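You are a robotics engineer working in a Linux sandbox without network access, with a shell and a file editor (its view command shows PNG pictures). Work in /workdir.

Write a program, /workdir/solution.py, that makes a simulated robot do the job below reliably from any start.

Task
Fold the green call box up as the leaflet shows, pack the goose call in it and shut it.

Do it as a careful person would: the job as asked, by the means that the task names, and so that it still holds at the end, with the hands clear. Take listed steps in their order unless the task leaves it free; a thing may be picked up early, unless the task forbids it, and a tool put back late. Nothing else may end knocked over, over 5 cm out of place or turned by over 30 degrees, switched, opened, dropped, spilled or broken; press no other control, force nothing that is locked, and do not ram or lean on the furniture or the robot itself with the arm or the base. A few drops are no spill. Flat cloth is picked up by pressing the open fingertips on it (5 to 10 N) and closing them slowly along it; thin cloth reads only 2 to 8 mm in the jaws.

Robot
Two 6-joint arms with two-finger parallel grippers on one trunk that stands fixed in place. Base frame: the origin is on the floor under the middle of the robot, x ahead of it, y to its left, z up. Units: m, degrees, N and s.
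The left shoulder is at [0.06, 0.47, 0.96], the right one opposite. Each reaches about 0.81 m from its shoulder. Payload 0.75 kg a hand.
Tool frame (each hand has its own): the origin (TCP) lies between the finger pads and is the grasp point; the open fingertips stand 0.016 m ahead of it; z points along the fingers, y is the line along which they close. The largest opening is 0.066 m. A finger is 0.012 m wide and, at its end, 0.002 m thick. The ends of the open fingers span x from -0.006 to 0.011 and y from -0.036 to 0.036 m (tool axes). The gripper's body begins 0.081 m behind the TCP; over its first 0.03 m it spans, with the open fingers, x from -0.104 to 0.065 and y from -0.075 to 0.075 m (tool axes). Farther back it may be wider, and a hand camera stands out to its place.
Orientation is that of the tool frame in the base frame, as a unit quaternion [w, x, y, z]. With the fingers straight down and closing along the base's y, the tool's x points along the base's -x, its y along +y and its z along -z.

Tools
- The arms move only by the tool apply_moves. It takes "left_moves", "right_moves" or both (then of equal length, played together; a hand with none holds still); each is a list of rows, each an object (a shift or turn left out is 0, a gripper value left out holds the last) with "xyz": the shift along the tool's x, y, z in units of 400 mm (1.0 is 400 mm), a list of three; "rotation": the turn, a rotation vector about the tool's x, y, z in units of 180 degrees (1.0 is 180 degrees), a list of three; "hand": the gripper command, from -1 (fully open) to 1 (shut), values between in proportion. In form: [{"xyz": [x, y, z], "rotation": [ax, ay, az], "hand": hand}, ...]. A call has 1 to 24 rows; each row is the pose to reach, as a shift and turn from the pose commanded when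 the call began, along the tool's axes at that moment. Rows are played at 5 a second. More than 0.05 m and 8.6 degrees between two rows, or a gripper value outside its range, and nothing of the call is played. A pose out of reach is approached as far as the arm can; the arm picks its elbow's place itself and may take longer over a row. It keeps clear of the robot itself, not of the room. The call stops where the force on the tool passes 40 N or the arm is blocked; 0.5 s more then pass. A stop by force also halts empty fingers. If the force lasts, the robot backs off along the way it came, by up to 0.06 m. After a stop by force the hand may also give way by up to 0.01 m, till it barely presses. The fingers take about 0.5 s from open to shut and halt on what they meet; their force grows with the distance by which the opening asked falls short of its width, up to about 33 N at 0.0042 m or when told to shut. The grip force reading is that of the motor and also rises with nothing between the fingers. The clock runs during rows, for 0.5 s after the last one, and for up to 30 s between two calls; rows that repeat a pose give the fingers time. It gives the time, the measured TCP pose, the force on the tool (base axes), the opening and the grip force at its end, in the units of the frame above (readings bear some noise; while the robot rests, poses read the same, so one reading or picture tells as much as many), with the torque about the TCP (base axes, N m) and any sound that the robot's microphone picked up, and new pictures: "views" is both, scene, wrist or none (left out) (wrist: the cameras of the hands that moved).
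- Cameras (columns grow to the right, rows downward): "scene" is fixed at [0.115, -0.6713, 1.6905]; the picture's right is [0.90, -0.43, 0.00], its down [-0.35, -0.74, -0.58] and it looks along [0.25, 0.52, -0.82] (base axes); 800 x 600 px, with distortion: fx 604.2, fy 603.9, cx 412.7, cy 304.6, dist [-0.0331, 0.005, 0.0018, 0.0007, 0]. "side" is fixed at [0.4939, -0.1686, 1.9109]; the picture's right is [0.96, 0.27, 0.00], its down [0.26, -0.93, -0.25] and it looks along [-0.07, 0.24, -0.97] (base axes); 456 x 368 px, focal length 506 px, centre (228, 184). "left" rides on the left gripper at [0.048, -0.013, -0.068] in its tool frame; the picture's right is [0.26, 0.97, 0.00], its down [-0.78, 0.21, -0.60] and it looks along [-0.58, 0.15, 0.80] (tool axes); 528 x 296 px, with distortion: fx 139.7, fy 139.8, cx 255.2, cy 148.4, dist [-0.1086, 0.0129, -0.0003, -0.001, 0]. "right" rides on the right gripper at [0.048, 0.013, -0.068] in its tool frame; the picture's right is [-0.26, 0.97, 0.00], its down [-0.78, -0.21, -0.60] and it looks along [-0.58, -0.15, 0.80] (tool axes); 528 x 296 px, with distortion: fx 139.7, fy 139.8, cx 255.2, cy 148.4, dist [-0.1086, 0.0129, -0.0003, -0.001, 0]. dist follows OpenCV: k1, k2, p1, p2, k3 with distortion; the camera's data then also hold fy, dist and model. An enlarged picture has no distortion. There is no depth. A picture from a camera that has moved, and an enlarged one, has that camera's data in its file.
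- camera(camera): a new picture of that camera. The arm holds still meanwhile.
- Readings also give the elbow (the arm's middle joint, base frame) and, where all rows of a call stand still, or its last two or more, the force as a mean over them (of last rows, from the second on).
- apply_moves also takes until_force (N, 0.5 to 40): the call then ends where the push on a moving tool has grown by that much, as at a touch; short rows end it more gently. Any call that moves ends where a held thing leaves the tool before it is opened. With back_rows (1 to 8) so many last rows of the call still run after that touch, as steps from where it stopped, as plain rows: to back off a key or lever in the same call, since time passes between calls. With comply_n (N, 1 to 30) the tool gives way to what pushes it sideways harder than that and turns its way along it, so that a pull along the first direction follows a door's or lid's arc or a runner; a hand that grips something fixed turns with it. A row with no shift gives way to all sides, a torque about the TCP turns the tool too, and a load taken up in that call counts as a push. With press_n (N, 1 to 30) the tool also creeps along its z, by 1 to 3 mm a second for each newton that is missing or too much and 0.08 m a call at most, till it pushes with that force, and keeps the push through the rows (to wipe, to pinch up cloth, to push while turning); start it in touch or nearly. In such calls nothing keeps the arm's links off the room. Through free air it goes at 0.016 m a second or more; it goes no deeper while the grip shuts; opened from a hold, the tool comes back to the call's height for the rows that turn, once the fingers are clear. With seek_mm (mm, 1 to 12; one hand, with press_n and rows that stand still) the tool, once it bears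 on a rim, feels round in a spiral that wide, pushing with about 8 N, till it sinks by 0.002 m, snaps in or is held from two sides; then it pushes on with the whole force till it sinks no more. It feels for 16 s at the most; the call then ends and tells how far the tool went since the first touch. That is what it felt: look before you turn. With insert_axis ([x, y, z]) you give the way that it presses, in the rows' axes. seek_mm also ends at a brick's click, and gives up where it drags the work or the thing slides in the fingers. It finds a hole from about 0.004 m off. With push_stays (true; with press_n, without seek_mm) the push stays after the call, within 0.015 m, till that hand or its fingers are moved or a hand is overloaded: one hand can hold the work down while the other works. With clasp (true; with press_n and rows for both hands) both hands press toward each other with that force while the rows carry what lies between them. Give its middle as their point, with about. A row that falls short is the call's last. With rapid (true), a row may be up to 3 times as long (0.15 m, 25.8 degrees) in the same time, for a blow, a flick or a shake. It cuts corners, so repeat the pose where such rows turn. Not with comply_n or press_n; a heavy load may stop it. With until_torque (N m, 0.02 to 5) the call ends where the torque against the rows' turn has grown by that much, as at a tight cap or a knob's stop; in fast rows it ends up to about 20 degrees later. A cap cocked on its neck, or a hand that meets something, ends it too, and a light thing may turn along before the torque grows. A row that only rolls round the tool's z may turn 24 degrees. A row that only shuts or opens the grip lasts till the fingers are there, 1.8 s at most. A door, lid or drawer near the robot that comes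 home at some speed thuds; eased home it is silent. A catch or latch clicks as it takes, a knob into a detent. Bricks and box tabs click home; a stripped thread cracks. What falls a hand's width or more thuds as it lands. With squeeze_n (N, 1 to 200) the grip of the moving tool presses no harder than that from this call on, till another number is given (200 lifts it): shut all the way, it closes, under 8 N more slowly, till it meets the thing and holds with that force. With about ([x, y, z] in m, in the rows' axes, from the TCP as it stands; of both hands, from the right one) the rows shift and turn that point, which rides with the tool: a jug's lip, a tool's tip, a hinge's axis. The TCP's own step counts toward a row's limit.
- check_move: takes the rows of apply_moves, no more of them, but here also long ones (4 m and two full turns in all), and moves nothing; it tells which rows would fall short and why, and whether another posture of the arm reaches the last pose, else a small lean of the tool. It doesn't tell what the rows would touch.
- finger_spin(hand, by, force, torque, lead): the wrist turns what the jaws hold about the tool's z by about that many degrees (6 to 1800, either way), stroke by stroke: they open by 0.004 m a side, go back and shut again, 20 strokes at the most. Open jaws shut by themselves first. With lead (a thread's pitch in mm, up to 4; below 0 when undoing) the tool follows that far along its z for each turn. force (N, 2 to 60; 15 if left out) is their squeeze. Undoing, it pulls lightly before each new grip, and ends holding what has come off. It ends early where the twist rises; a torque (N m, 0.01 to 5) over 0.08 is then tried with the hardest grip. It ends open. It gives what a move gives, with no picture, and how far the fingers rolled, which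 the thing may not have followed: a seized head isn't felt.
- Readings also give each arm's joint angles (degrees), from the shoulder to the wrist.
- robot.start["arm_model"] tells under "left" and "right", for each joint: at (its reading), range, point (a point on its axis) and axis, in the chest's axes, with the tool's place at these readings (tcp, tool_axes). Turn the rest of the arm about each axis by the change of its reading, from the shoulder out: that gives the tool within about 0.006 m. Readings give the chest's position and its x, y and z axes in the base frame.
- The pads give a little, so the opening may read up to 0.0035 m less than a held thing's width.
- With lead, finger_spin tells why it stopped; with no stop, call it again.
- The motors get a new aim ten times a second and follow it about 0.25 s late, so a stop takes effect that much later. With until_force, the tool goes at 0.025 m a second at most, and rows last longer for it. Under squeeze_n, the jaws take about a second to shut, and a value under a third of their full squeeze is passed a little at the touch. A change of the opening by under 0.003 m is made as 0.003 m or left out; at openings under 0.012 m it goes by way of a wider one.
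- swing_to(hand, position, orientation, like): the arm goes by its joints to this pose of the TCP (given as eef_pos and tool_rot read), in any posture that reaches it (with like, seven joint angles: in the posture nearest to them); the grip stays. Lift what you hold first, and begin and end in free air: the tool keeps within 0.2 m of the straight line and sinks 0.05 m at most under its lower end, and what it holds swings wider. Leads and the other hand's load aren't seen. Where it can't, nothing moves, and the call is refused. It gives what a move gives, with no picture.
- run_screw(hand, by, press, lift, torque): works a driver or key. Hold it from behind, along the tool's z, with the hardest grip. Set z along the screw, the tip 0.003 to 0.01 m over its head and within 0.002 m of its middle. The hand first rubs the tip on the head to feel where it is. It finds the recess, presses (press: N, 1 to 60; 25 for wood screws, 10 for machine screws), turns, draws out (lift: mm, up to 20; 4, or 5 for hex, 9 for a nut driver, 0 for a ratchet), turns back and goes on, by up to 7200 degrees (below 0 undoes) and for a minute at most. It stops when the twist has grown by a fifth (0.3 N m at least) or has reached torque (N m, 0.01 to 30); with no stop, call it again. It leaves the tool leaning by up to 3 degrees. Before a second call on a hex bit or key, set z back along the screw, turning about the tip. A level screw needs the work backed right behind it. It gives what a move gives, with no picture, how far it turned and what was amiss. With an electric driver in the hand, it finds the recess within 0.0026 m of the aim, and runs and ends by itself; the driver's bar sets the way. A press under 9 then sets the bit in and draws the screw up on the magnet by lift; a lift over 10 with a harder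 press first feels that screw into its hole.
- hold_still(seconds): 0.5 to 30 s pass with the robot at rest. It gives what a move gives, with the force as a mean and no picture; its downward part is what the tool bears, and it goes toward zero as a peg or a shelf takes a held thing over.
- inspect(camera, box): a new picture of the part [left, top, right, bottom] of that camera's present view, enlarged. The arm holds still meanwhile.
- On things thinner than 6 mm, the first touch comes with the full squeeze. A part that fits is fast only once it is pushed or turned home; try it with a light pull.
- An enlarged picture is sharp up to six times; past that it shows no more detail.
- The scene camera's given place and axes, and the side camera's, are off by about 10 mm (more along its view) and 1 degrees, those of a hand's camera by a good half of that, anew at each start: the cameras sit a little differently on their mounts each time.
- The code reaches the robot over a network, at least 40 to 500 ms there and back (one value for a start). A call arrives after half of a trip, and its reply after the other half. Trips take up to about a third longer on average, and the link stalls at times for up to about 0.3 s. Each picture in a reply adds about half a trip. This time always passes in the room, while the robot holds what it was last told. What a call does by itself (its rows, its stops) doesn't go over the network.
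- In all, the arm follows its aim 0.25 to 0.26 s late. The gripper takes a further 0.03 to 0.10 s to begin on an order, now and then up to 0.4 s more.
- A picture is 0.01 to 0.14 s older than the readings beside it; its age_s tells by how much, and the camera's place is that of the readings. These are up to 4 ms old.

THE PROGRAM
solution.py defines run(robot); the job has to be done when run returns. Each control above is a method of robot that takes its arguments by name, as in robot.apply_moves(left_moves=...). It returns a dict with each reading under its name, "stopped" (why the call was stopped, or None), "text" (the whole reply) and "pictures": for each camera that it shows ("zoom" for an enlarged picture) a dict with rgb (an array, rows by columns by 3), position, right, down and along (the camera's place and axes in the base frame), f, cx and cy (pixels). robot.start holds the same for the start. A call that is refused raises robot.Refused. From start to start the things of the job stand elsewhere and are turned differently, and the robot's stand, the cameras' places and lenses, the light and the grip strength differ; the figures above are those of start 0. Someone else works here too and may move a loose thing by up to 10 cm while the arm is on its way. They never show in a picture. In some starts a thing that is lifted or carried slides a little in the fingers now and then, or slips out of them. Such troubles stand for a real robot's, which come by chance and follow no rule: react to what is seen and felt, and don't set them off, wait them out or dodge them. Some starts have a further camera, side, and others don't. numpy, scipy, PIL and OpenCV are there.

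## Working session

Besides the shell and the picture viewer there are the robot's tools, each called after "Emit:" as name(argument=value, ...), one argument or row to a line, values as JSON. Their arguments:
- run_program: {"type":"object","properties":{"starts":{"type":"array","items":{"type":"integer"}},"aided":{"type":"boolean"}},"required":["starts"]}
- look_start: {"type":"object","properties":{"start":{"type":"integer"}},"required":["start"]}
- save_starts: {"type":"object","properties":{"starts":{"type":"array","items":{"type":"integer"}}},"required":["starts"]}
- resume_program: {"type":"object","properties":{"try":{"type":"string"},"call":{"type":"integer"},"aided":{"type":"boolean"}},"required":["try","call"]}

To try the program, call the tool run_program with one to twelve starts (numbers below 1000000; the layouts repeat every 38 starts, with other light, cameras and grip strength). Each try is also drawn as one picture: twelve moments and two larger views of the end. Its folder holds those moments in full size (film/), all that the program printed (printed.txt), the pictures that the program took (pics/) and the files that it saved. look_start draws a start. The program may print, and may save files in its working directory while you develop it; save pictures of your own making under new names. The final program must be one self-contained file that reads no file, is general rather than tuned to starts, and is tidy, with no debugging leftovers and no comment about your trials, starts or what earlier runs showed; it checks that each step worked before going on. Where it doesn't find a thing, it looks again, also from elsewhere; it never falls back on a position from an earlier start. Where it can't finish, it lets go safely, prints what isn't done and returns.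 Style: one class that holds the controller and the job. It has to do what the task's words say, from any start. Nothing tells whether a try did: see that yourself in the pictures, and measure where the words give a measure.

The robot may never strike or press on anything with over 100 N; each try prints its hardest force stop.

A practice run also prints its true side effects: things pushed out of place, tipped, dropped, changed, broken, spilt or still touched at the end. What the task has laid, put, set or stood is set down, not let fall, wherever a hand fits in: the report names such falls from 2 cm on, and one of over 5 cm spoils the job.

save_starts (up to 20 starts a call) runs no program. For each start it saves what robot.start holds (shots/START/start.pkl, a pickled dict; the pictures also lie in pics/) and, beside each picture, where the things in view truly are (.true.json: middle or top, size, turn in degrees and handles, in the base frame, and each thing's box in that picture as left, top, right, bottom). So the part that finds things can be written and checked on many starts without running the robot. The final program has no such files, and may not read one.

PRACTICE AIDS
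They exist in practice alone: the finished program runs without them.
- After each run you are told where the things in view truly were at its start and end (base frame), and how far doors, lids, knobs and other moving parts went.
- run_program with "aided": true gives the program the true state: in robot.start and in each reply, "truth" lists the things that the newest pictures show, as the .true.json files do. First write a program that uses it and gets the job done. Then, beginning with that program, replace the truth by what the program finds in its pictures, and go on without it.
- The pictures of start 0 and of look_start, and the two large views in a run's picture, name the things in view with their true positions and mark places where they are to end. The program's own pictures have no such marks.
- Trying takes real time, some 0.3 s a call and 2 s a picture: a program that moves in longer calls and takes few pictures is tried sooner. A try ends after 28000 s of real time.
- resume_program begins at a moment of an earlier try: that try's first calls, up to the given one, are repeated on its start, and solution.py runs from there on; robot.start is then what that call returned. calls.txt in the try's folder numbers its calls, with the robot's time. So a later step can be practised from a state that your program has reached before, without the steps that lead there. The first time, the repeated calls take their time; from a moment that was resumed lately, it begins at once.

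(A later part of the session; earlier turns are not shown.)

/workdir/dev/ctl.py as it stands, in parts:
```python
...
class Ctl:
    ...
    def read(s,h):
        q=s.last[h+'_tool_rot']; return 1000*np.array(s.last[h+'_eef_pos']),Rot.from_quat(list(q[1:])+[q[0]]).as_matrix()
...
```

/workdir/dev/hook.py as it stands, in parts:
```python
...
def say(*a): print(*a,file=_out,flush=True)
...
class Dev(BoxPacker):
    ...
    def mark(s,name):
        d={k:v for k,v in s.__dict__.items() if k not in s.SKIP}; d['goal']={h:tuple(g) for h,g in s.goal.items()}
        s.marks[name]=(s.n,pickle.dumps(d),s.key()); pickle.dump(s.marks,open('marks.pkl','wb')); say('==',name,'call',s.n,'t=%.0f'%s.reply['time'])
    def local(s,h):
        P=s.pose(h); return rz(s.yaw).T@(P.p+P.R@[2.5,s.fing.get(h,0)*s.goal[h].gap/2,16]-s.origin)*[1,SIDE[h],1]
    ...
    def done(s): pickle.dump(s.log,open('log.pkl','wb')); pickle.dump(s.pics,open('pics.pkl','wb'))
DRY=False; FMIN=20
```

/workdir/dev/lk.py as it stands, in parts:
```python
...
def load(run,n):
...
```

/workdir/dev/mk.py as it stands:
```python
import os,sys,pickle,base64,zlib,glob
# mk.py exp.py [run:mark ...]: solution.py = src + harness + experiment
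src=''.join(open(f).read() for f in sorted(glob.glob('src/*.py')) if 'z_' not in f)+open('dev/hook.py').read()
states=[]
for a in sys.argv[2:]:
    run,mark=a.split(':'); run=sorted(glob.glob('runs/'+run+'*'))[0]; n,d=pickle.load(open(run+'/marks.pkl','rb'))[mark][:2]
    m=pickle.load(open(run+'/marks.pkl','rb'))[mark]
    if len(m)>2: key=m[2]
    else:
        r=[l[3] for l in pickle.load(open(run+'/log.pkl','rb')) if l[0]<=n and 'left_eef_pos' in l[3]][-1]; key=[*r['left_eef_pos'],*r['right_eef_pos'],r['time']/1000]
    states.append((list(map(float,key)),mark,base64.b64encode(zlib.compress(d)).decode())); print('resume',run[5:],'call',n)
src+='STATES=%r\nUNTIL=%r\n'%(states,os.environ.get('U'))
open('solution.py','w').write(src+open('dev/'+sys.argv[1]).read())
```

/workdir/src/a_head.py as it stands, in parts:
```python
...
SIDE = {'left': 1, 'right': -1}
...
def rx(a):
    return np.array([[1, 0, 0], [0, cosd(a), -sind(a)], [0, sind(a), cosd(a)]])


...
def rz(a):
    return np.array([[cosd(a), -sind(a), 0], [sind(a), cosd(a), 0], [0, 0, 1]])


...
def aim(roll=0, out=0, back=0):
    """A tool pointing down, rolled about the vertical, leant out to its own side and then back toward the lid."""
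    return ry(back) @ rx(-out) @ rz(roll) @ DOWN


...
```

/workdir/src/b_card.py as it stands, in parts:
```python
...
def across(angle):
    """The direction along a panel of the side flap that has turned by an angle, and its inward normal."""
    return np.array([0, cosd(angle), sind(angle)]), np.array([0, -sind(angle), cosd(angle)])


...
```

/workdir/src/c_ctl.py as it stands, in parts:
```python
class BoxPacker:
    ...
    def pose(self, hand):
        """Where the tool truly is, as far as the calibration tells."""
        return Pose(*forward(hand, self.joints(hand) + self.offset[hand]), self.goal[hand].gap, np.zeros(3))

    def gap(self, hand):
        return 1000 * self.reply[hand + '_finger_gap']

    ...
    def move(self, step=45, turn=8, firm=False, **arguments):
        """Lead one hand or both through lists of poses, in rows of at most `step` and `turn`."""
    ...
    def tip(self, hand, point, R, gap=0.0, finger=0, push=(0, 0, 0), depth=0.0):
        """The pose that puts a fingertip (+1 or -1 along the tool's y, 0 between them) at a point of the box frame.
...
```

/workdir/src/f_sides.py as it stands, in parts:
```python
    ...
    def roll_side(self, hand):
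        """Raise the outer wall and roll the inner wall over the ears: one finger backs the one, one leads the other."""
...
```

```bash
cd /workdir && for s in 42 44 46 47; do echo == $s; sed -n '/== earsR/,/== failedsideL/p' runs/061_start$s/out.txt | grep "^#" | sed -n '13,26p' | cut -c1-170; grep -A1 "^offset" runs/061_start$s/out.txt; done
```

```text
== 42
#262 R[4 73 47] e[-6 -3 -3] g0.0 | B=91 F=89 Lbe=91 Li=8 Lo=90 Lt=46 Rbe=105 box=(403,-17,741,-11)
#263 L[5 54 53] e[2 1 -1] | Lbe=89 Li=11 Lo=89 Lt=95
#264 L[11 65 38] e[7 4 1] | Lfe=90 Li=50 Lt=98 Rbe=106 box=(406,-18,741,-13)
#265 L[11 70 33] e[7 -2 6] | F=90 Li=63 box=(407,-18,741,-13)
#266 L[6 82 34] e[0 -12 9] g17.1 F[10 -14 -3] | F=89 Lfe=89 Li=64 Lt=97 Rbe=101 Rfe=101 box=(405,-13,742,-12)
#267 L[6 83 32] e[0 -12 9] g17.1 F[4 -9 20] | Li=65 Rfe=100 box=(405,-13,741,-12)
#268 L[6 83 32] e[0 -11 10] g17.1 | Lt=96 box=(405,-13,742,-12)
#269 L[7 82 34] e[2 -12 13] g17.4 | Li=66 Ro=1 box=(406,-13,742,-12,1)
#270 L[12 83 32] e[6 -12 12] g17.7 F[-4 1 16] | box=(408,-14,741,-13)
#271 L[13 82 29] e[7 -12 12] g18.6 | Rbe=100
#272 L[13 82 29] e[8 -12 14] g19.2 | Rfe=99 box=(408,-14,741,-14)
#273 L[8 97 101] e[3 2 1] | Lbe=88 Li=38 Lo=52 Lt=56 Rbe=97 Rfe=97 box=(408,-11,741,-13)
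#274 R[-12 124 111] e[-2 -1 1] g0.0 | Lid=0 Rbe=94 Rfe=95
#275 L[-4 83 74] e[1 1 -0] g0.0 | Li=41 Lo=50 Lt=63
offset [-0.63 1.53 -1.56 0.08 4.03 -2.38] [2.57 0.34 -0.74 -3.39 -1.21 7.25]
  seen-true [-5.9 6.0 0.2]
== 44
#244 R[9 76 48] e[-2 -0 -2] g0.0 | B=92 F=89 Lbe=96 Lfe=103 Lw=-1 Lo=90 Lt=55 Rbe=99 box=(406,-10,741,-9)
#245 L[6 53 55] e[2 0 1] | B=91 Li=44 Lw=-2 Lo=89 Lt=74
#246 L[4 62 37] e[1 1 0] | Lfe=94 Li=75 Lt=75
#247 L[3 72 27] e[0 -1 0] | Lbe=89 Lfe=90 Li=91 Lt=76 Rbe=97 box=(407,-8,741,-9)
#248 L[4 89 26] e[-1 -6 2] g8.3 F[12 -15 -7] | Lbe=90 Li=112 Lw=-1 Lo=90 Lt=68 Rbe=94 box=(407,-5,741,-9)
#249 L[4 89 26] e[-1 -6 3] g8.5 F[0 -4 17] |
#250 L[5 89 26] e[-1 -6 4] g8.7 | box=(408,-5,742,-9)
#251 L[5 89 26] e[-0 -6 5] g8.9 | box=(408,-5,742,-10)
#252 L[7 89 24] e[2 -6 5] g9.0 F[-9 8 11] | Rbe=93 box=(408,-5,741,-10)
#253 L[7 89 21] e[2 -5 4] g9.2 |
#254 L[7 89 20] e[2 -6 5] g9.2 |
#255 L[6 95 100] e[1 -0 0] | B=92 F=88 Lbe=89 Li=66 Lo=52 Lt=41 Rbe=91 Rfe=100 Ro=1 box=(408,-3,742,-9)
#256 R[-9 123 110] e[1 -2 -0] g0.0 | Rbe=90 Rfe=98 box=(408,-3,741,-9)
#257 L[-4 83 73] e[1 0 -1] g0.0 | B=85 Li=71 Lo=51 Lt=43
offset [-0.65 -0.06 -0.49 2.57 1.63 -2.35] [0.60 -0.25 0.37 -1.38 -0.03 -3.99]
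  seen-true [-2.8 -0.8 -0.2]
== 46
#211 R[7 74 48] e[-4 -2 -2] g0.0 | B=92 Lbe=95 Lfe=103 Li=8 Lw=-1 Lo=90 Rbe=100 box=(405,-7,741,-9)
#212 L[5 55 53] e[2 2 -0] | B=91 Li=47 Lw=-2 Lt=72
#213 L[4 62 36] e[0 1 -1] | Lfe=97 Li=75 Lo=89 Lt=73
#214 L[3 73 26] e[0 1 -1] | Lbe=89 Lfe=90 Li=90 Lt=75 Rbe=98 box=(406,-6,741,-9)
#215 L[4 90 25] e[-1 -5 1] g8.1 F[11 -11 -9] | Lbe=90 Li=112 Lw=-1 Lo=90 Lt=68 box=(407,-5,742,-9)
#216 L[3 90 25] e[-2 -4 2] g8.5 F[4 -5 16] | Rbe=97 box=(406,-5,741,-9)
#217 L[4 90 25] e[-1 -4 3] g8.5 | Rbe=98 box=(407,-5,742,-9)
#218 L[4 90 26] e[-1 -5 5] g8.9 |
#219 L[5 90 23] e[0 -5 4] g8.9 F[-10 7 11] | Rbe=97 Rfe=102 box=(407,-5,741,-10)
#220 L[7 90 20] e[1 -4 3] g9.2 |
#221 L[7 90 20] e[2 -5 5] g9.2 |
#222 L[6 96 102] e[1 1 2] | F=89 Lbe=89 Li=67 Lo=52 Lt=40 Rbe=96 Ro=1 box=(407,-4,742,-9)
#223 R[-10 124 110] e[0 -1 -0] g0.0 | Rbe=95 Rfe=100 box=(407,-4,741,-9)
#224 L[-5 83 74] e[0 1 0] g0.0 | Li=71 Lo=51 Lt=42
offset [1.23 0.26 -0.29 -2.55 0.05 -0.14] [0.81 -0.27 0.15 -1.34 -0.24 -1.60]
  seen-true [-4.0 0.5 -0.3]
== 47
#247 R[9 75 49] e[-2 -1 -1] g0.0 | B=92 F=89 Lfe=103 Li=8 Lw=-1 Lt=54 Rbe=102 box=(397,-9,741,-9)
#248 L[6 54 54] e[3 1 1] | B=91 Li=45 Lw=-2 Lo=89 Lt=73 Rbe=101
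#249 L[5 61 37] e[2 0 0] | Lfe=95 Li=76 Lt=74
#250 L[2 73 25] e[-1 0 -2] | Lbe=89 Lfe=90 Li=96 Lt=75 box=(397,-8,741,-9)
#251 L[3 89 24] e[-2 -6 -0] g8.2 F[11 -13 -3] | F=88 Lbe=90 Li=112 Lw=-1 Lo=90 Lt=68 Rbe=94 box=(398,-4,742,-9)
#252 L[3 89 24] e[-2 -5 1] g8.6 F[5 -7 15] | Rbe=93 box=(398,-3,741,-9)
#253 L[4 89 24] e[-1 -5 2] g8.6 | box=(399,-3,742,-10)
#254 L[6 90 25] e[1 -5 4] g8.6 | Rbe=92 box=(400,-3,742,-10)
#255 L[6 90 23] e[1 -5 4] g9.0 F[-11 7 10] | box=(400,-3,741,-10)
#256 L[7 90 21] e[2 -4 4] g9.0 |
#257 L[7 90 20] e[2 -5 5] g9.0 |
#258 L[6 95 101] e[1 0 1] | B=92 Lbe=89 Li=66 Lo=52 Lt=40 Rbe=91 Rfe=102 Ro=1 box=(400,-2,742,-10)
#259 R[-9 124 110] e[1 -1 -0] g0.0 | Rbe=90 Rfe=100 box=(400,-2,741,-10)
#260 L[-4 83 74] e[1 1 0] g0.0 | Li=70 Lo=51 Lt=42
offset [-0.50 0.09 -0.35 2.65 -2.16 2.35] [-1.45 -0.22 0.26 2.67 -1.09 -7.45]
  seen-true [8.2 -2.4 -0.1]
```

```bash
cd /workdir && cat > dev/tab.py <<'P'
# tab.py RUN from to [l|r]: where the tab is after each call
exec(open('/workdir/dev/lib.py').read())
run=sorted(glob.glob('runs/'+sys.argv[1]+'*'))[0]; L=pickle.load(open(run+'/log.pkl','rb')); h='right' if sys.argv[-1]=='r' else 'left'; T={}
for n,name,k,r,*_ in L:
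    T.update({t['name']:t for t in r.get('truth',[])})
    if int(sys.argv[2])<=n<=int(sys.argv[3]) and name=='apply_moves':
        g=lambda n:T['green call box '+n]['now']; o,t,i=(g(h+' '+n) for n in('outer wall','wall top','inner wall'))
        p=np.array([0,98.3,1.5])+61*across(o)[0]+6.8*across(o+t)[0]+61.8*across(o+t+i)[0]
        print(n,'v=%.2f w=%.2f o%.1f t%.1f i%.1f F%.1f B%.1f fe%.1f be%.1f gap %.1f grip %.0f'%(p[1],p[2],o,t,i,g('front wall'),g('back wall'),g(h+' front ear'),g(h+' back ear'),1000*r[h+'_finger_gap'],r[h+'_gripper_force']),r.get('heard') or '')
P
python3 dev/tab.py 061_start44 247 254; echo;  python3 dev/tab.py 061_start46 215 221; echo; python3 dev/tab.py 059_start41 216 231; echo; python3 dev/tab.py 059_start43 252 258; echo; python3 dev/tab.py 059_start40 211 217; echo; python3 dev/tab.py 060_start41 22 30
```

```text
247 v=77.66 w=4.43 o88.9 t75.5 i91.3 F88.8 B91.4 fe89.6 be89.4 gap 26.0 grip 1 
248 v=91.98 w=3.21 o90.0 t68.3 i111.7 F88.6 B91.4 fe89.5 be89.5 gap 8.3 grip 33 
249 v=91.98 w=3.20 o90.0 t68.4 i111.6 F88.6 B91.4 fe89.6 be89.5 gap 8.5 grip 21 
250 v=91.98 w=3.20 o90.0 t68.4 i111.6 F88.6 B91.4 fe89.5 be89.5 gap 8.7 grip 14 
251 v=91.98 w=3.21 o90.0 t68.3 i111.7 F88.6 B91.4 fe89.6 be89.6 gap 8.9 grip 10 
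252 v=91.98 w=3.21 o90.0 t68.3 i111.7 F88.6 B91.4 fe89.6 be89.6 gap 9.0 grip 8 
253 v=91.98 w=3.21 o90.0 t68.3 i111.7 F88.6 B91.4 fe89.6 be89.6 gap 9.2 grip 4 
254 v=91.98 w=3.21 o90.0 t68.3 i111.7 F88.6 B91.4 fe89.6 be89.6 gap 9.2 grip 4 

215 v=92.00 w=3.25 o90.1 t67.9 i112.1 F89.6 B91.4 fe89.6 be89.6 gap 8.1 grip 33 
216 v=91.89 w=3.26 o90.1 t67.8 i112.1 F89.5 B91.4 fe89.6 be89.6 gap 8.5 grip 20 
217 v=92.00 w=3.25 o90.1 t67.9 i112.1 F89.5 B91.4 fe89.6 be89.6 gap 8.5 grip 14 
218 v=92.00 w=3.26 o90.1 t67.8 i112.2 F89.5 B91.4 fe89.6 be89.6 gap 8.9 grip 11 
219 v=92.00 w=3.26 o90.1 t67.8 i112.2 F89.5 B91.4 fe89.6 be89.6 gap 8.9 grip 7 
220 v=92.00 w=3.26 o90.1 t67.8 i112.2 F89.5 B91.4 fe89.6 be89.6 gap 9.2 grip 4 
221 v=92.00 w=3.26 o90.1 t67.8 i112.2 F89.5 B91.4 fe89.6 be89.6 gap 9.2 grip 4 

216 v=92.04 w=3.35 o90.1 t67.0 i113.0 F90.1 B91.2 fe89.6 be89.6 gap 8.3 grip 33 
217 v=91.95 w=3.14 o90.1 t68.9 i111.1 F90.0 B91.2 fe89.6 be89.6 gap 8.3 grip 33 
220 v=85.69 w=3.74 o89.6 t67.3 i106.8 F90.0 B91.0 fe89.5 be89.5 gap 13.8 grip 1 
221 v=91.92 w=3.06 o90.0 t69.7 i110.3 F89.9 B91.0 fe89.5 be89.5 gap 8.5 grip 17 
222 v=91.95 w=2.82 o90.3 t71.5 i108.6 F89.9 B91.0 fe89.8 be89.8 gap 8.3 grip 33 
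223 v=86.56 w=3.66 o89.7 t67.0 i107.9 F89.6 B90.4 fe89.8 be89.6 gap 13.8 grip 1 
224 v=92.02 w=3.04 o90.0 t69.9 i110.2 F89.6 B90.4 fe89.5 be89.5 gap 8.5 grip 33 
225 v=92.02 w=2.69 o90.3 t72.7 i107.5 F89.6 B90.4 fe89.8 be89.8 gap 8.3 grip 33 
226 v=90.73 w=2.75 o89.8 t72.8 i106.2 F88.9 B90.2 fe89.6 be89.6 gap 16.3 grip 0 
227 v=92.02 w=2.70 o90.0 t72.9 i107.3 F88.9 B90.1 fe89.5 be89.5 gap 8.3 grip 33 
228 v=92.09 w=2.17 o90.0 t77.5 i102.9 F88.9 B90.1 fe89.5 be89.5 gap 8.3 grip 33 
231 v=90.83 w=2.36 o89.7 t76.3 i102.9 F88.8 B90.0 fe89.5 be89.5 gap 16.3 grip 0 

252 v=91.92 w=3.06 o90.0 t69.7 i110.3 F89.7 B91.4 fe89.5 be89.5 gap 8.1 grip 30 
253 v=92.01 w=2.99 o90.0 t70.3 i109.8 F89.6 B91.4 fe89.5 be89.5 gap 8.1 grip 30 
256 v=83.19 w=3.38 o89.3 t73.8 i98.2 F89.6 B90.9 fe89.5 be89.4 gap 15.2 grip 2 
257 v=91.91 w=3.01 o90.0 t70.1 i109.9 F89.6 B91.0 fe89.5 be89.5 gap 8.5 grip 16 
258 v=92.11 w=1.69 o89.9 t81.7 i98.8 F89.6 B91.0 fe89.5 be89.5 gap 8.5 grip 30 click

211 v=91.98 w=3.21 o90.0 t68.3 i111.7 F90.2 B91.3 fe89.5 be89.5 gap 8.2 grip 31 
212 v=92.00 w=2.63 o90.1 t73.4 i106.8 F90.2 B91.3 fe89.6 be89.6 gap 8.3 grip 31 
215 v=90.73 w=2.36 o89.7 t76.3 i102.8 F89.9 B91.1 fe89.5 be89.5 gap 16.3 grip 0 
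216 v=92.00 w=2.22 o90.0 t77.1 i103.2 F89.9 B91.1 fe89.5 be89.5 gap 8.3 grip 31 
217 v=92.03 w=1.84 o90.1 t80.3 i100.1 F89.9 B91.1 fe89.6 be89.6 gap 8.3 grip 32 click
```

```bash
cd /workdir && for s in 44 47; do echo == $s; awk '/== failedsideL/{n++} n==1' runs/061_start$s/out.txt | grep "^#" | sed -n '1,22p' | cut -c1-190; done
```

```text
== 44
#266 L[-129 367 204] e[0 -1 -0] R[-51 40 100] e[0 -0 -0] | B=85
#267 R[-52 41 32] e[-0 1 -1] g1.8 | F=89 box=(407,-3,741,-9)
#268 R[-51 42 33] e[0 2 -2] g1.8 | B=84 box=(403,0,742,-11)
#269 L[3 264 71] e[0 -1 1] g0.0 | box=(403,0,742,-11,1)
#270 L[2 255 18] e[-1 -0 -0] g0.0 R[-54 49 43] e[-3 -0 -2] g1.8 | Ro=13 box=(399,0,763,-10,13)
#271 L[2 205 17] e[-1 -0 -1] g0.0 | box=(400,-1,763,-10,13)
#272 R[-52 41 32] e[-1 1 -1] g1.8 F[-2 5 16] | B=83 F=90 Ro=1 box=(402,1,742,-11)
#273 L[0 115 101] e[-2 -6 -0] |
#274 L[1 54 77] e[-2 0 -3] | Lo=82 box=(406,-4,742,-14)
#275 R[-51 40 100] e[1 -0 0] | F=89 Lo=60 box=(405,-23,742,-13)
#276 R[-10 124 109] e[-0 -1 -1] g0.0 | Ro=0 box=(405,-24,743,-13,1)
#277 R[23 75 71] e[-1 -1 -1] g0.0 |
#278 R[10 74 53] e[-1 -2 3] g0.0 F[-1 2 17] | B=93 Lo=62 Rbe=98 box=(407,-25,741,-12)
#279 L[9 51 64] e[5 -1 10] F[-12 11 16] | Lbe=94 Lfe=92 Li=96 Lo=66 Lt=22 Rbe=101 box=(409,-26,741,-13)
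#280 L[11 49 62] e[7 -12 24] F[-14 12 23] | B=92 F=92 Lbe=96 Lfe=128 Li=110 Lo=73 Lt=8 Ro=1 box=(412,-28,741,-13)
#281 L[14 55 62] e[10 -16 35] | Lfe=127 Li=88 Lo=71 Lt=31 Ro=0 box=(413,-28,741,-13) stopped in row 1 (left hand): the force on the tool passed its limit at 47 N (the readings are from after
#282 | Lbe=95 Li=96 Lo=72 Lt=22 Rbe=99 Rfe=97
#283 |
#284 R[10 75 49] e[-1 -1 -1] g0.0 | Li=94 Lt=24 Rfe=96 box=(413,-28,742,-13)
#285 L[17 58 63] e[13 -14 35] F[-6 -0 34] | Li=106 Lo=74 Lt=11 Rbe=98 box=(414,-28,741,-14)
#286 L[16 72 63] e[10 -22 39] g34.9 F[6 -10 18] | Lfe=126
#287 L[17 72 63] e[11 -21 39] g45.0 | Lfe=118 Li=85 Lo=72 Lt=34 Rbe=99 box=(415,-28,741,-14) stopped in row 4 (left hand): the force on the tool passed its limit at 40 N (the readings are fr
== 47
#269 L[-142 365 203] e[-0 1 -1] R[-52 40 100] e[-1 -0 0] |
#270 R[-52 39 32] e[-1 -1 -1] g2.0 | F=90 box=(399,-2,741,-11)
#271 R[-51 40 34] e[1 0 -1] g2.0 | B=85 F=89 box=(394,1,743,-11,1)
#272 L[3 265 71] e[0 0 1] g0.0 | F=88 box=(393,0,743,-11,2)
#273 L[3 256 18] e[0 1 -0] g0.0 R[-53 49 44] e[-2 0 -1] g2.0 | B=84 F=90 Ro=13 box=(391,-2,763,-10,13)
#274 L[4 206 17] e[1 1 -1] g0.0 |
#275 R[-51 41 32] e[0 1 -1] g2.0 F[-1 5 17] | Ro=1 box=(393,-1,742,-12)
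#276 L[0 116 101] e[-2 -5 -0] |
#277 L[15 57 97] e[11 3 15] | B=83 Lo=79 box=(397,-6,741,-15)
#278 R[-52 40 100] e[0 -0 0] | F=89
#279 R[-9 125 109] e[1 -0 -1] g0.0 | Lo=80 box=(397,-7,741,-15)
#280 R[23 78 71] e[-1 2 -0] g0.0 |
#281 R[10 72 56] e[-1 -4 6] g0.0 | B=92 Lw=-2 Rbe=104
#282 L[16 54 74] e[12 1 20] F[-14 12 24] | Lo=82 Lt=39
#283 L[15 56 66] e[11 -5 29] F[-17 14 31] | Li=68 Lo=87 Lt=37 Rbe=105
#284 L[15 62 66] e[12 -10 39] | Lbe=95 Lfe=95 Li=70 Lo=90 Lt=38 Rbe=108 box=(398,-8,741,-15) stopped in row 1 (left hand): the force on the tool passed its limit at 47 N (the readings are fr
#285 |
#286 | Li=69
#287 R[6 73 50] e[-5 -3 0] g0.0 | Ro=0
#288 L[17 61 66] e[13 -11 39] | Lbe=96 Lfe=96 Li=70 box=(399,-9,741,-15) stopped in row 4 (left hand): the force on the tool passed its limit at 55 N (the readings are from after the 
#289 | Li=69
#290 |
```

```bash
cd /workdir && cat > dev/e10.py <<'P'
class Dev2(Dev):
    def tab(c,h,label):
        if DRY: return
        o,t,i=(c.T['green call box %s %s'%(h,n)]['now'] for n in('outer wall','wall top','inner wall'))
        p=np.array([0,98.3,1.5])+61*across(o)[0]+6.8*across(o+t)[0]+61.8*across(o+t+i)[0]; P=c.pose(h); z=rz(c.yaw).T@P.R[:,2]
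        say('   TAB %-9s v=%.2f w=%.2f  o%.1f t%.1f i%.1f gap %.1f grip %.0f Fz %.0f tip w %.1f tilt %.1f'%(label,p[1],p[2],o,t,i,c.gap(h),c.reply[h+'_gripper_force'],c.reply[h+'_wrist_force'][2],c.local(h)[2],-SIDE[h]*np.degrees(np.arcsin(z[1]))),c.sounds[-1])
def run(robot):
    global FMIN; FMIN=16
    c=Dev2(robot); h='left'
    def astride(height, gap=0, force=0,lean=0): return c.tip(h, (5, 94, height), rx(-lean)@aim(back=-25), gap, push=(0, 0, -force))
    try:
        if MARK!='led': c.roll_side(h); c.mark('led')
        c.tab(h,'led')
        c.move(left=[astride(w) for w in(28,30,30,30)]); c.tab(h,'pinch')
        c.move(left=[astride(29,0,2)]*4,squeeze_n=6); c.tab(h,'sq')
        for a in range(0,16,2):
            c.move(left=[astride(28-b*.6,0,4,b) for b in(a+.5,a+1,a+1.5,a+2)]); c.tab(h,'lean%d'%(a+2))
        for a in range(16,0,-4):
            c.move(left=[astride(18,0,4,b) for b in np.arange(a-.5,a-4.1,-.5)]); c.tab(h,'lean%d'%(a-4))
    finally: c.done()
P
python3 dev/mk.py e10.py 061_start44:earsR && python3 dev/dry.py 1 | tail -3
```

```text
resume 061_start44 call 231
  #256 [] {'left singular': 11}
  #257 [] {'left singular': 12}
time 57 calls 30
```

Emit:
resume_program(
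  try="061_start44",
  call=231,
  aided=true,
)

```text
start 44: the program ran to its end; ended at 517 s after 30 calls; force stops 0; side effects: call box left side is still touched; call box left inner is still touched; call box right front ear is still touched; call box right back ear is still touched; picture: runs/062_start44/film.png
truly, at the start (base frame, m): green call box middle [0.315, 0.046, 0.741], turned -116.0 degrees; goose call middle [0.402, -0.242, 0.756], turned -56.0 degrees; green call box inside top [0.319, 0.045, 0.743], turned -116.0 degrees; green call box left outer wall middle [0.373, 0.162, 0.741], turned to -0.0 degrees (shut 90.0, open 0.0); green call box left front ear middle [0.295, 0.188, 0.741], turned to -0.0 degrees (shut 90.0, open 0.0); green call box front wall middle [0.242, 0.083, 0.741], turned to 0.0 degrees (shut 90.0, open 0.0); green call box left wall top middle [0.388, 0.192, 0.741], turned to -0.0 degrees (shut 90.0, open 0.0); green call box left back ear middle [0.44, 0.116, 0.741], turned to 0.0 degrees (shut 90.0, open 0.0); green call box back wall middle [0.389, 0.01, 0.741], turned to -0.0 degrees (shut 90.0, open 0.0); green call box right lid wing middle [0.412, -0.124, 0.741], turned to 0.0 degrees (shut 90.0, open 0.0); green call box left inner wall middle [0.402, 0.222, 0.741], turned to -0.0 degrees (shut 90.0, open 0.0); green call box right back ear middle [0.335, -0.095, 0.741], turned to 0.0 degrees (shut 90.0, open 0.0); green call box right inner wall middle [0.228, -0.129, 0.741], turned to -0.0 degrees (shut 90.0, open 0.0); green call box right wall top middle [0.243, -0.099, 0.741], turned to -0.0 degrees (shut 90.0, open 0.0); green call box left lid wing middle [0.509, 0.072, 0.741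], turned to 0.0 degrees (shut 90.0, open 0.0); green call box lid middle [0.461, -0.026, 0.741], turned to -0.0 degrees (shut 90.0, open 0.0)
truly, at the end (base frame, m): green call box middle [0.405, -0.003, 0.741], turned -99.0 degrees; goose call middle [0.581, -0.272, 0.756], turned -90.0 degrees; green call box inside top [0.409, -0.004, 0.743], turned -99.0 degrees; green call box left outer wall middle [0.421, 0.094, 0.772], turned to 90.0 degrees (shut 90.0, open 0.0); green call box left inner wall middle [0.42, 0.088, 0.775], turned to 110.5 degrees (shut 90.0, open 0.0); green call box left front ear middle [0.391, 0.095, 0.771], turned to 89.5 degrees (shut 90.0, open 0.0); green call box left back ear middle [0.448, 0.086, 0.77], turned to 89.5 degrees (shut 90.0, open 0.0); green call box left wall top middle [0.42, 0.091, 0.804], turned to 69.6 degrees (shut 90.0, open 0.0); green call box right back ear middle [0.418, -0.1, 0.77], turned to 92.3 degrees (shut 90.0, open 0.0); green call box right front ear middle [0.361, -0.088, 0.771], turned to 99.2 degrees (shut 90.0, open 0.0); green call box right outer wall middle [0.385, -0.13, 0.742], turned to 0.8 degrees (shut 90.0, open 0.0); green call box right lid wing middle [0.441, -0.119, 0.852], turned to 0.2 degrees (shut 90.0, open 0.0); green call box right wall top middle [0.38, -0.164, 0.742], turned to 0.7 degrees (shut 90.0, open 0.0); green call box left lid wing middle [0.476, 0.096, 0.852], turned to -1.4 degrees (shut 90.0, open 0.0); green call box back wall middle [0.456, -0.011, 0.772], turned to 91.2 degrees (shut 90.0, open 0.0); green call box front wall middle [0.354, 0.005, 0.772], turned to 88.3 degrees (shut 90.0, open 0.0)
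truly, parts that move: green call box left outer wall turns from 90 (shut) to 0 (open) degrees: -0 at the start, -0 to 90.8 on the way, 90 at the end; green call box left front ear turns from 90 (shut) to 0 (open) degrees: -0 at the start, -27.8 to 172 on the way, 89.5 at the end; green call box front wall turns from 90 (shut) to 0 (open) degrees: 0 at the start, 0 to 148.2 on the way, 88.3 at the end; green call box left wall top turns from 90 (shut) to 0 (open) degrees: -0 at the start, -0.1 to 77.1 on the way, 69.6 at the end; green call box left back ear turns from 90 (shut) to 0 (open) degrees: 0 at the start, -19.9 to 160.3 on the way, 89.5 at the end; green call box back wall turns from 90 (shut) to 0 (open) degrees: -0 at the start, -0 to 144.8 on the way, 91.2 at the end; green call box right lid wing turns from 90 (shut) to 0 (open) degrees: 0 at the start, 0 to 0.2 on the way, 0.2 at the end; green call box left inner wall turns from 90 (shut) to 0 (open) degrees: -0 at the start, -0.1 to 112.9 on the way, 110.5 at the end
```

```bash
cd /workdir; grep "TAB\|==" runs/062_start44/out.txt | cut -c1-200
```

```text
== led call 247 t=491
   TAB led       v=79.19 w=3.91  o89.0 t76.5 i91.8 gap 26.0 grip 1 Fz 6 tip w 26.4 tilt -0.1 
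   TAB pinch     v=92.03 w=3.34  o90.1 t67.1 i112.9 gap 8.3 grip 33 Fz -12 tip w 29.0 tilt 0.4 
   TAB sq        v=91.92 w=3.34  o90.1 t67.1 i112.8 gap 8.9 grip 10 Fz 3 tip w 25.9 tilt 0.2 
   TAB lean2     v=92.02 w=3.30  o90.1 t67.4 i112.6 gap 9.2 grip 7 Fz -4 tip w 25.6 tilt 2.1 
   TAB lean4     v=92.02 w=3.30  o90.1 t67.4 i112.6 gap 9.3 grip 8 Fz -3 tip w 25.6 tilt 3.6 
   TAB lean6     v=92.02 w=3.30  o90.1 t67.4 i112.6 gap 9.6 grip 8 Fz -2 tip w 25.5 tilt 5.3 
   TAB lean8     v=91.06 w=3.34  o90.0 t67.2 i111.9 gap 10.6 grip 7 Fz 2 tip w 25.4 tilt 7.1 
   TAB lean10    v=88.60 w=3.49  o89.8 t67.0 i109.8 gap 12.4 grip 7 Fz 1 tip w 25.1 tilt 9.4 
   TAB lean12    v=86.67 w=3.66  o89.7 t66.9 i108.1 gap 13.9 grip 7 Fz 2 tip w 24.8 tilt 11.2 
   TAB lean14    v=84.76 w=3.93  o89.6 t66.6 i106.6 gap 15.4 grip 7 Fz 2 tip w 24.7 tilt 12.9 
   TAB lean16    v=82.42 w=4.33  o89.4 t66.6 i104.4 gap 17.3 grip 8 Fz 3 tip w 24.3 tilt 15.1 
   TAB lean12    v=86.19 w=3.31  o89.6 t70.6 i104.1 gap 15.0 grip 5 Fz 7 tip w 17.0 tilt 11.0 
   TAB lean8     v=88.06 w=3.26  o89.7 t69.5 i106.9 gap 12.7 grip 4 Fz 8 tip w 16.6 tilt 7.2 
   TAB lean4     v=90.43 w=3.12  o89.9 t69.4 i109.2 gap 10.6 grip 5 Fz 8 tip w 16.0 tilt 3.8 
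   TAB lean0     v=92.03 w=3.07  o90.0 t69.6 i110.5 gap 9.2 grip 6 Fz 8 tip w 15.7 tilt 0.2 
```

```bash
cd /workdir && python3 - <<'P'
s=open('dev/e10.py').read()
i=s.index("        c.move(left=[astride(29,0,2)]")
s=s[:i]+'''        c.move(left=[astride(30,0,3,1),astride(29,0,6,2),astride(28,0,6,2),astride(28,0,6,2)],squeeze_n=7,firm=True); c.tab(h,'sq')
        T=np.linspace(0,1,25)[1:]
        for k in range(0,24,4):
            c.move(left=[astride(28-18*t,0,6,3+8*t) for t in T[k:k+4]],firm=True); c.tab(h,'t%d'%k)
        c.move(left=[astride(12,30,0,5),astride(12,30,0,5),astride(12,30,0,5)],squeeze_n=200); c.tab(h,'open')
    finally: c.done()
'''
open('dev/e10.py','w').write(s)
P
python3 dev/mk.py e10.py 062_start44:led && python3 dev/dry.py 1 | tail -3
```

```text
resume 062_start44 call 247
time 13 calls 9
```

Emit:
resume_program(
  try="062_start44",
  call=247,
  aided=true,
)

```text
start 44: the program ran to its end; ended at 506 s after 9 calls; force stops 0; side effects: call box right front ear is still touched; call box right back ear is still touched; picture: runs/063_start44/film.png
truly, at the start (base frame, m): green call box middle [0.315, 0.046, 0.741], turned -116.0 degrees; goose call middle [0.402, -0.242, 0.756], turned -56.0 degrees; green call box inside top [0.319, 0.045, 0.743], turned -116.0 degrees; green call box left outer wall middle [0.373, 0.162, 0.741], turned to -0.0 degrees (shut 90.0, open 0.0); green call box left front ear middle [0.295, 0.188, 0.741], turned to -0.0 degrees (shut 90.0, open 0.0); green call box front wall middle [0.242, 0.083, 0.741], turned to 0.0 degrees (shut 90.0, open 0.0); green call box left wall top middle [0.388, 0.192, 0.741], turned to -0.0 degrees (shut 90.0, open 0.0); green call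 box left back ear middle [0.44, 0.116, 0.741], turned to 0.0 degrees (shut 90.0, open 0.0); green call box back wall middle [0.389, 0.01, 0.741], turned to -0.0 degrees (shut 90.0, open 0.0); green call box right lid wing middle [0.412, -0.124, 0.741], turned to 0.0 degrees (shut 90.0, open 0.0); green call box left inner wall middle [0.402, 0.222, 0.741], turned to -0.0 degrees (shut 90.0, open 0.0); green call box right back ear middle [0.335, -0.095, 0.741], turned to 0.0 degrees (shut 90.0, open 0.0); green call box right inner wall middle [0.228, -0.129, 0.741], turned to -0.0 degrees (shut 90.0, open 0.0); green call box right wall top middle [0.243, -0.099, 0.741], turned to -0.0 degrees (shut 90.0, open 0.0); green call box left lid wing middle [0.509, 0.072, 0.741], turned to 0.0 degrees (shut 90.0, open 0.0); green call box lid middle [0.461, -0.026, 0.741], turned to -0.0 degrees (shut 90.0, open 0.0)
truly, at the end (base frame, m): green call box middle [0.405, -0.003, 0.741], turned -99.0 degrees; goose call middle [0.581, -0.272, 0.756], turned -90.0 degrees; green call box inside top [0.409, -0.004, 0.743], turned -99.0 degrees; green call box left outer wall middle [0.42, 0.094, 0.772], turned to 89.7 degrees (shut 90.0, open 0.0); green call box left inner wall middle [0.419, 0.087, 0.774], turned to 103.0 degrees (shut 90.0, open 0.0); green call box left back ear middle [0.448, 0.086, 0.77], turned to 89.5 degrees (shut 90.0, open 0.0); green call box left front ear middle [0.391, 0.095, 0.771], turned to 89.5 degrees (shut 90.0, open 0.0); green call box right back ear middle [0.418, -0.1, 0.77], turned to 92.6 degrees (shut 90.0, open 0.0); green call box left wall top middle [0.42, 0.091, 0.803], turned to 76.1 degrees (shut 90.0, open 0.0); green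 call box right front ear middle [0.361, -0.088, 0.771], turned to 99.5 degrees (shut 90.0, open 0.0); green call box right outer wall middle [0.385, -0.131, 0.742], turned to 0.9 degrees (shut 90.0, open 0.0); green call box right lid wing middle [0.44, -0.119, 0.852], turned to 0.2 degrees (shut 90.0, open 0.0); green call box right wall top middle [0.38, -0.164, 0.742], turned to 0.7 degrees (shut 90.0, open 0.0); green call box left lid wing middle [0.475, 0.096, 0.852], turned to -1.4 degrees (shut 90.0, open 0.0); green call box back wall middle [0.455, -0.011, 0.772], turned to 91.2 degrees (shut 90.0, open 0.0); green call box front wall middle [0.353, 0.005, 0.772], turned to 88.3 degrees (shut 90.0, open 0.0)
truly, parts that move: green call box left outer wall turns from 90 (shut) to 0 (open) degrees: -0 at the start, -0 to 90.8 on the way, 89.7 at the end; green call box left front ear turns from 90 (shut) to 0 (open) degrees: -0 at the start, -0 to 104.8 on the way, 89.5 at the end; green call box front wall turns from 90 (shut) to 0 (open) degrees: 0 at the start, 0 to 89.9 on the way, 88.3 at the end; green call box left wall top turns from 90 (shut) to 0 (open) degrees: -0 at the start, -0 to 77.1 on the way, 76.1 at the end; green call box left back ear turns from 90 (shut) to 0 (open) degrees: 0 at the start, 0 to 96.9 on the way, 89.5 at the end; green call box back wall turns from 90 (shut) to 0 (open) degrees: -0 at the start, -0 to 91.5 on the way, 91.2 at the end; green call box right lid wing turns from 90 (shut) to 0 (open) degrees: 0 at the start, 0 to 0.2 on the way, 0.2 at the end; green call box left inner wall turns from 90 (shut) to 0 (open) degrees: -0 at the start, -0 to 112.9 on the way, 103 at the end
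```

```bash
cd /workdir; grep "TAB\|==" runs/063_start44/out.txt | cut -c1-200
```

```text
   TAB led       v=79.19 w=3.91  o89.0 t76.5 i91.8 gap 26.0 grip 1 Fz 6 tip w 26.1 tilt -0.2 
   TAB pinch     v=92.03 w=3.34  o90.1 t67.1 i112.9 gap 8.3 grip 33 Fz -12 tip w 29.1 tilt 0.4 
   TAB sq        v=92.02 w=3.04  o90.0 t69.9 i110.2 gap 9.3 grip 6 Fz 10 tip w 24.4 tilt 1.8 
   TAB t0        v=92.00 w=2.97  o90.0 t70.5 i109.6 gap 9.7 grip 8 Fz 7 tip w 19.3 tilt 4.1 
   TAB t4        v=91.97 w=2.90  o89.9 t71.2 i108.9 gap 9.7 grip 8 Fz 7 tip w 17.7 tilt 4.9 
   TAB t8        v=91.81 w=2.74  o89.9 t72.6 i107.4 gap 10.5 grip 7 Fz 10 tip w 15.2 tilt 6.3 
   TAB t12       v=90.80 w=2.63  o89.7 t73.9 i105.2 gap 12.0 grip 8 Fz 8 tip w 13.1 tilt 8.0 
   TAB t16       v=90.77 w=2.52  o89.7 t74.9 i104.2 gap 13.2 grip 9 Fz 12 tip w 11.6 tilt 9.0 
   TAB t20       v=90.74 w=2.39  o89.7 t76.0 i103.1 gap 14.3 grip 10 Fz 12 tip w 10.7 tilt 10.0 
   TAB open      v=90.73 w=2.38  o89.7 t76.1 i103.0 gap 30.3 grip 0 Fz 5 tip w 11.6 tilt 4.4 
```

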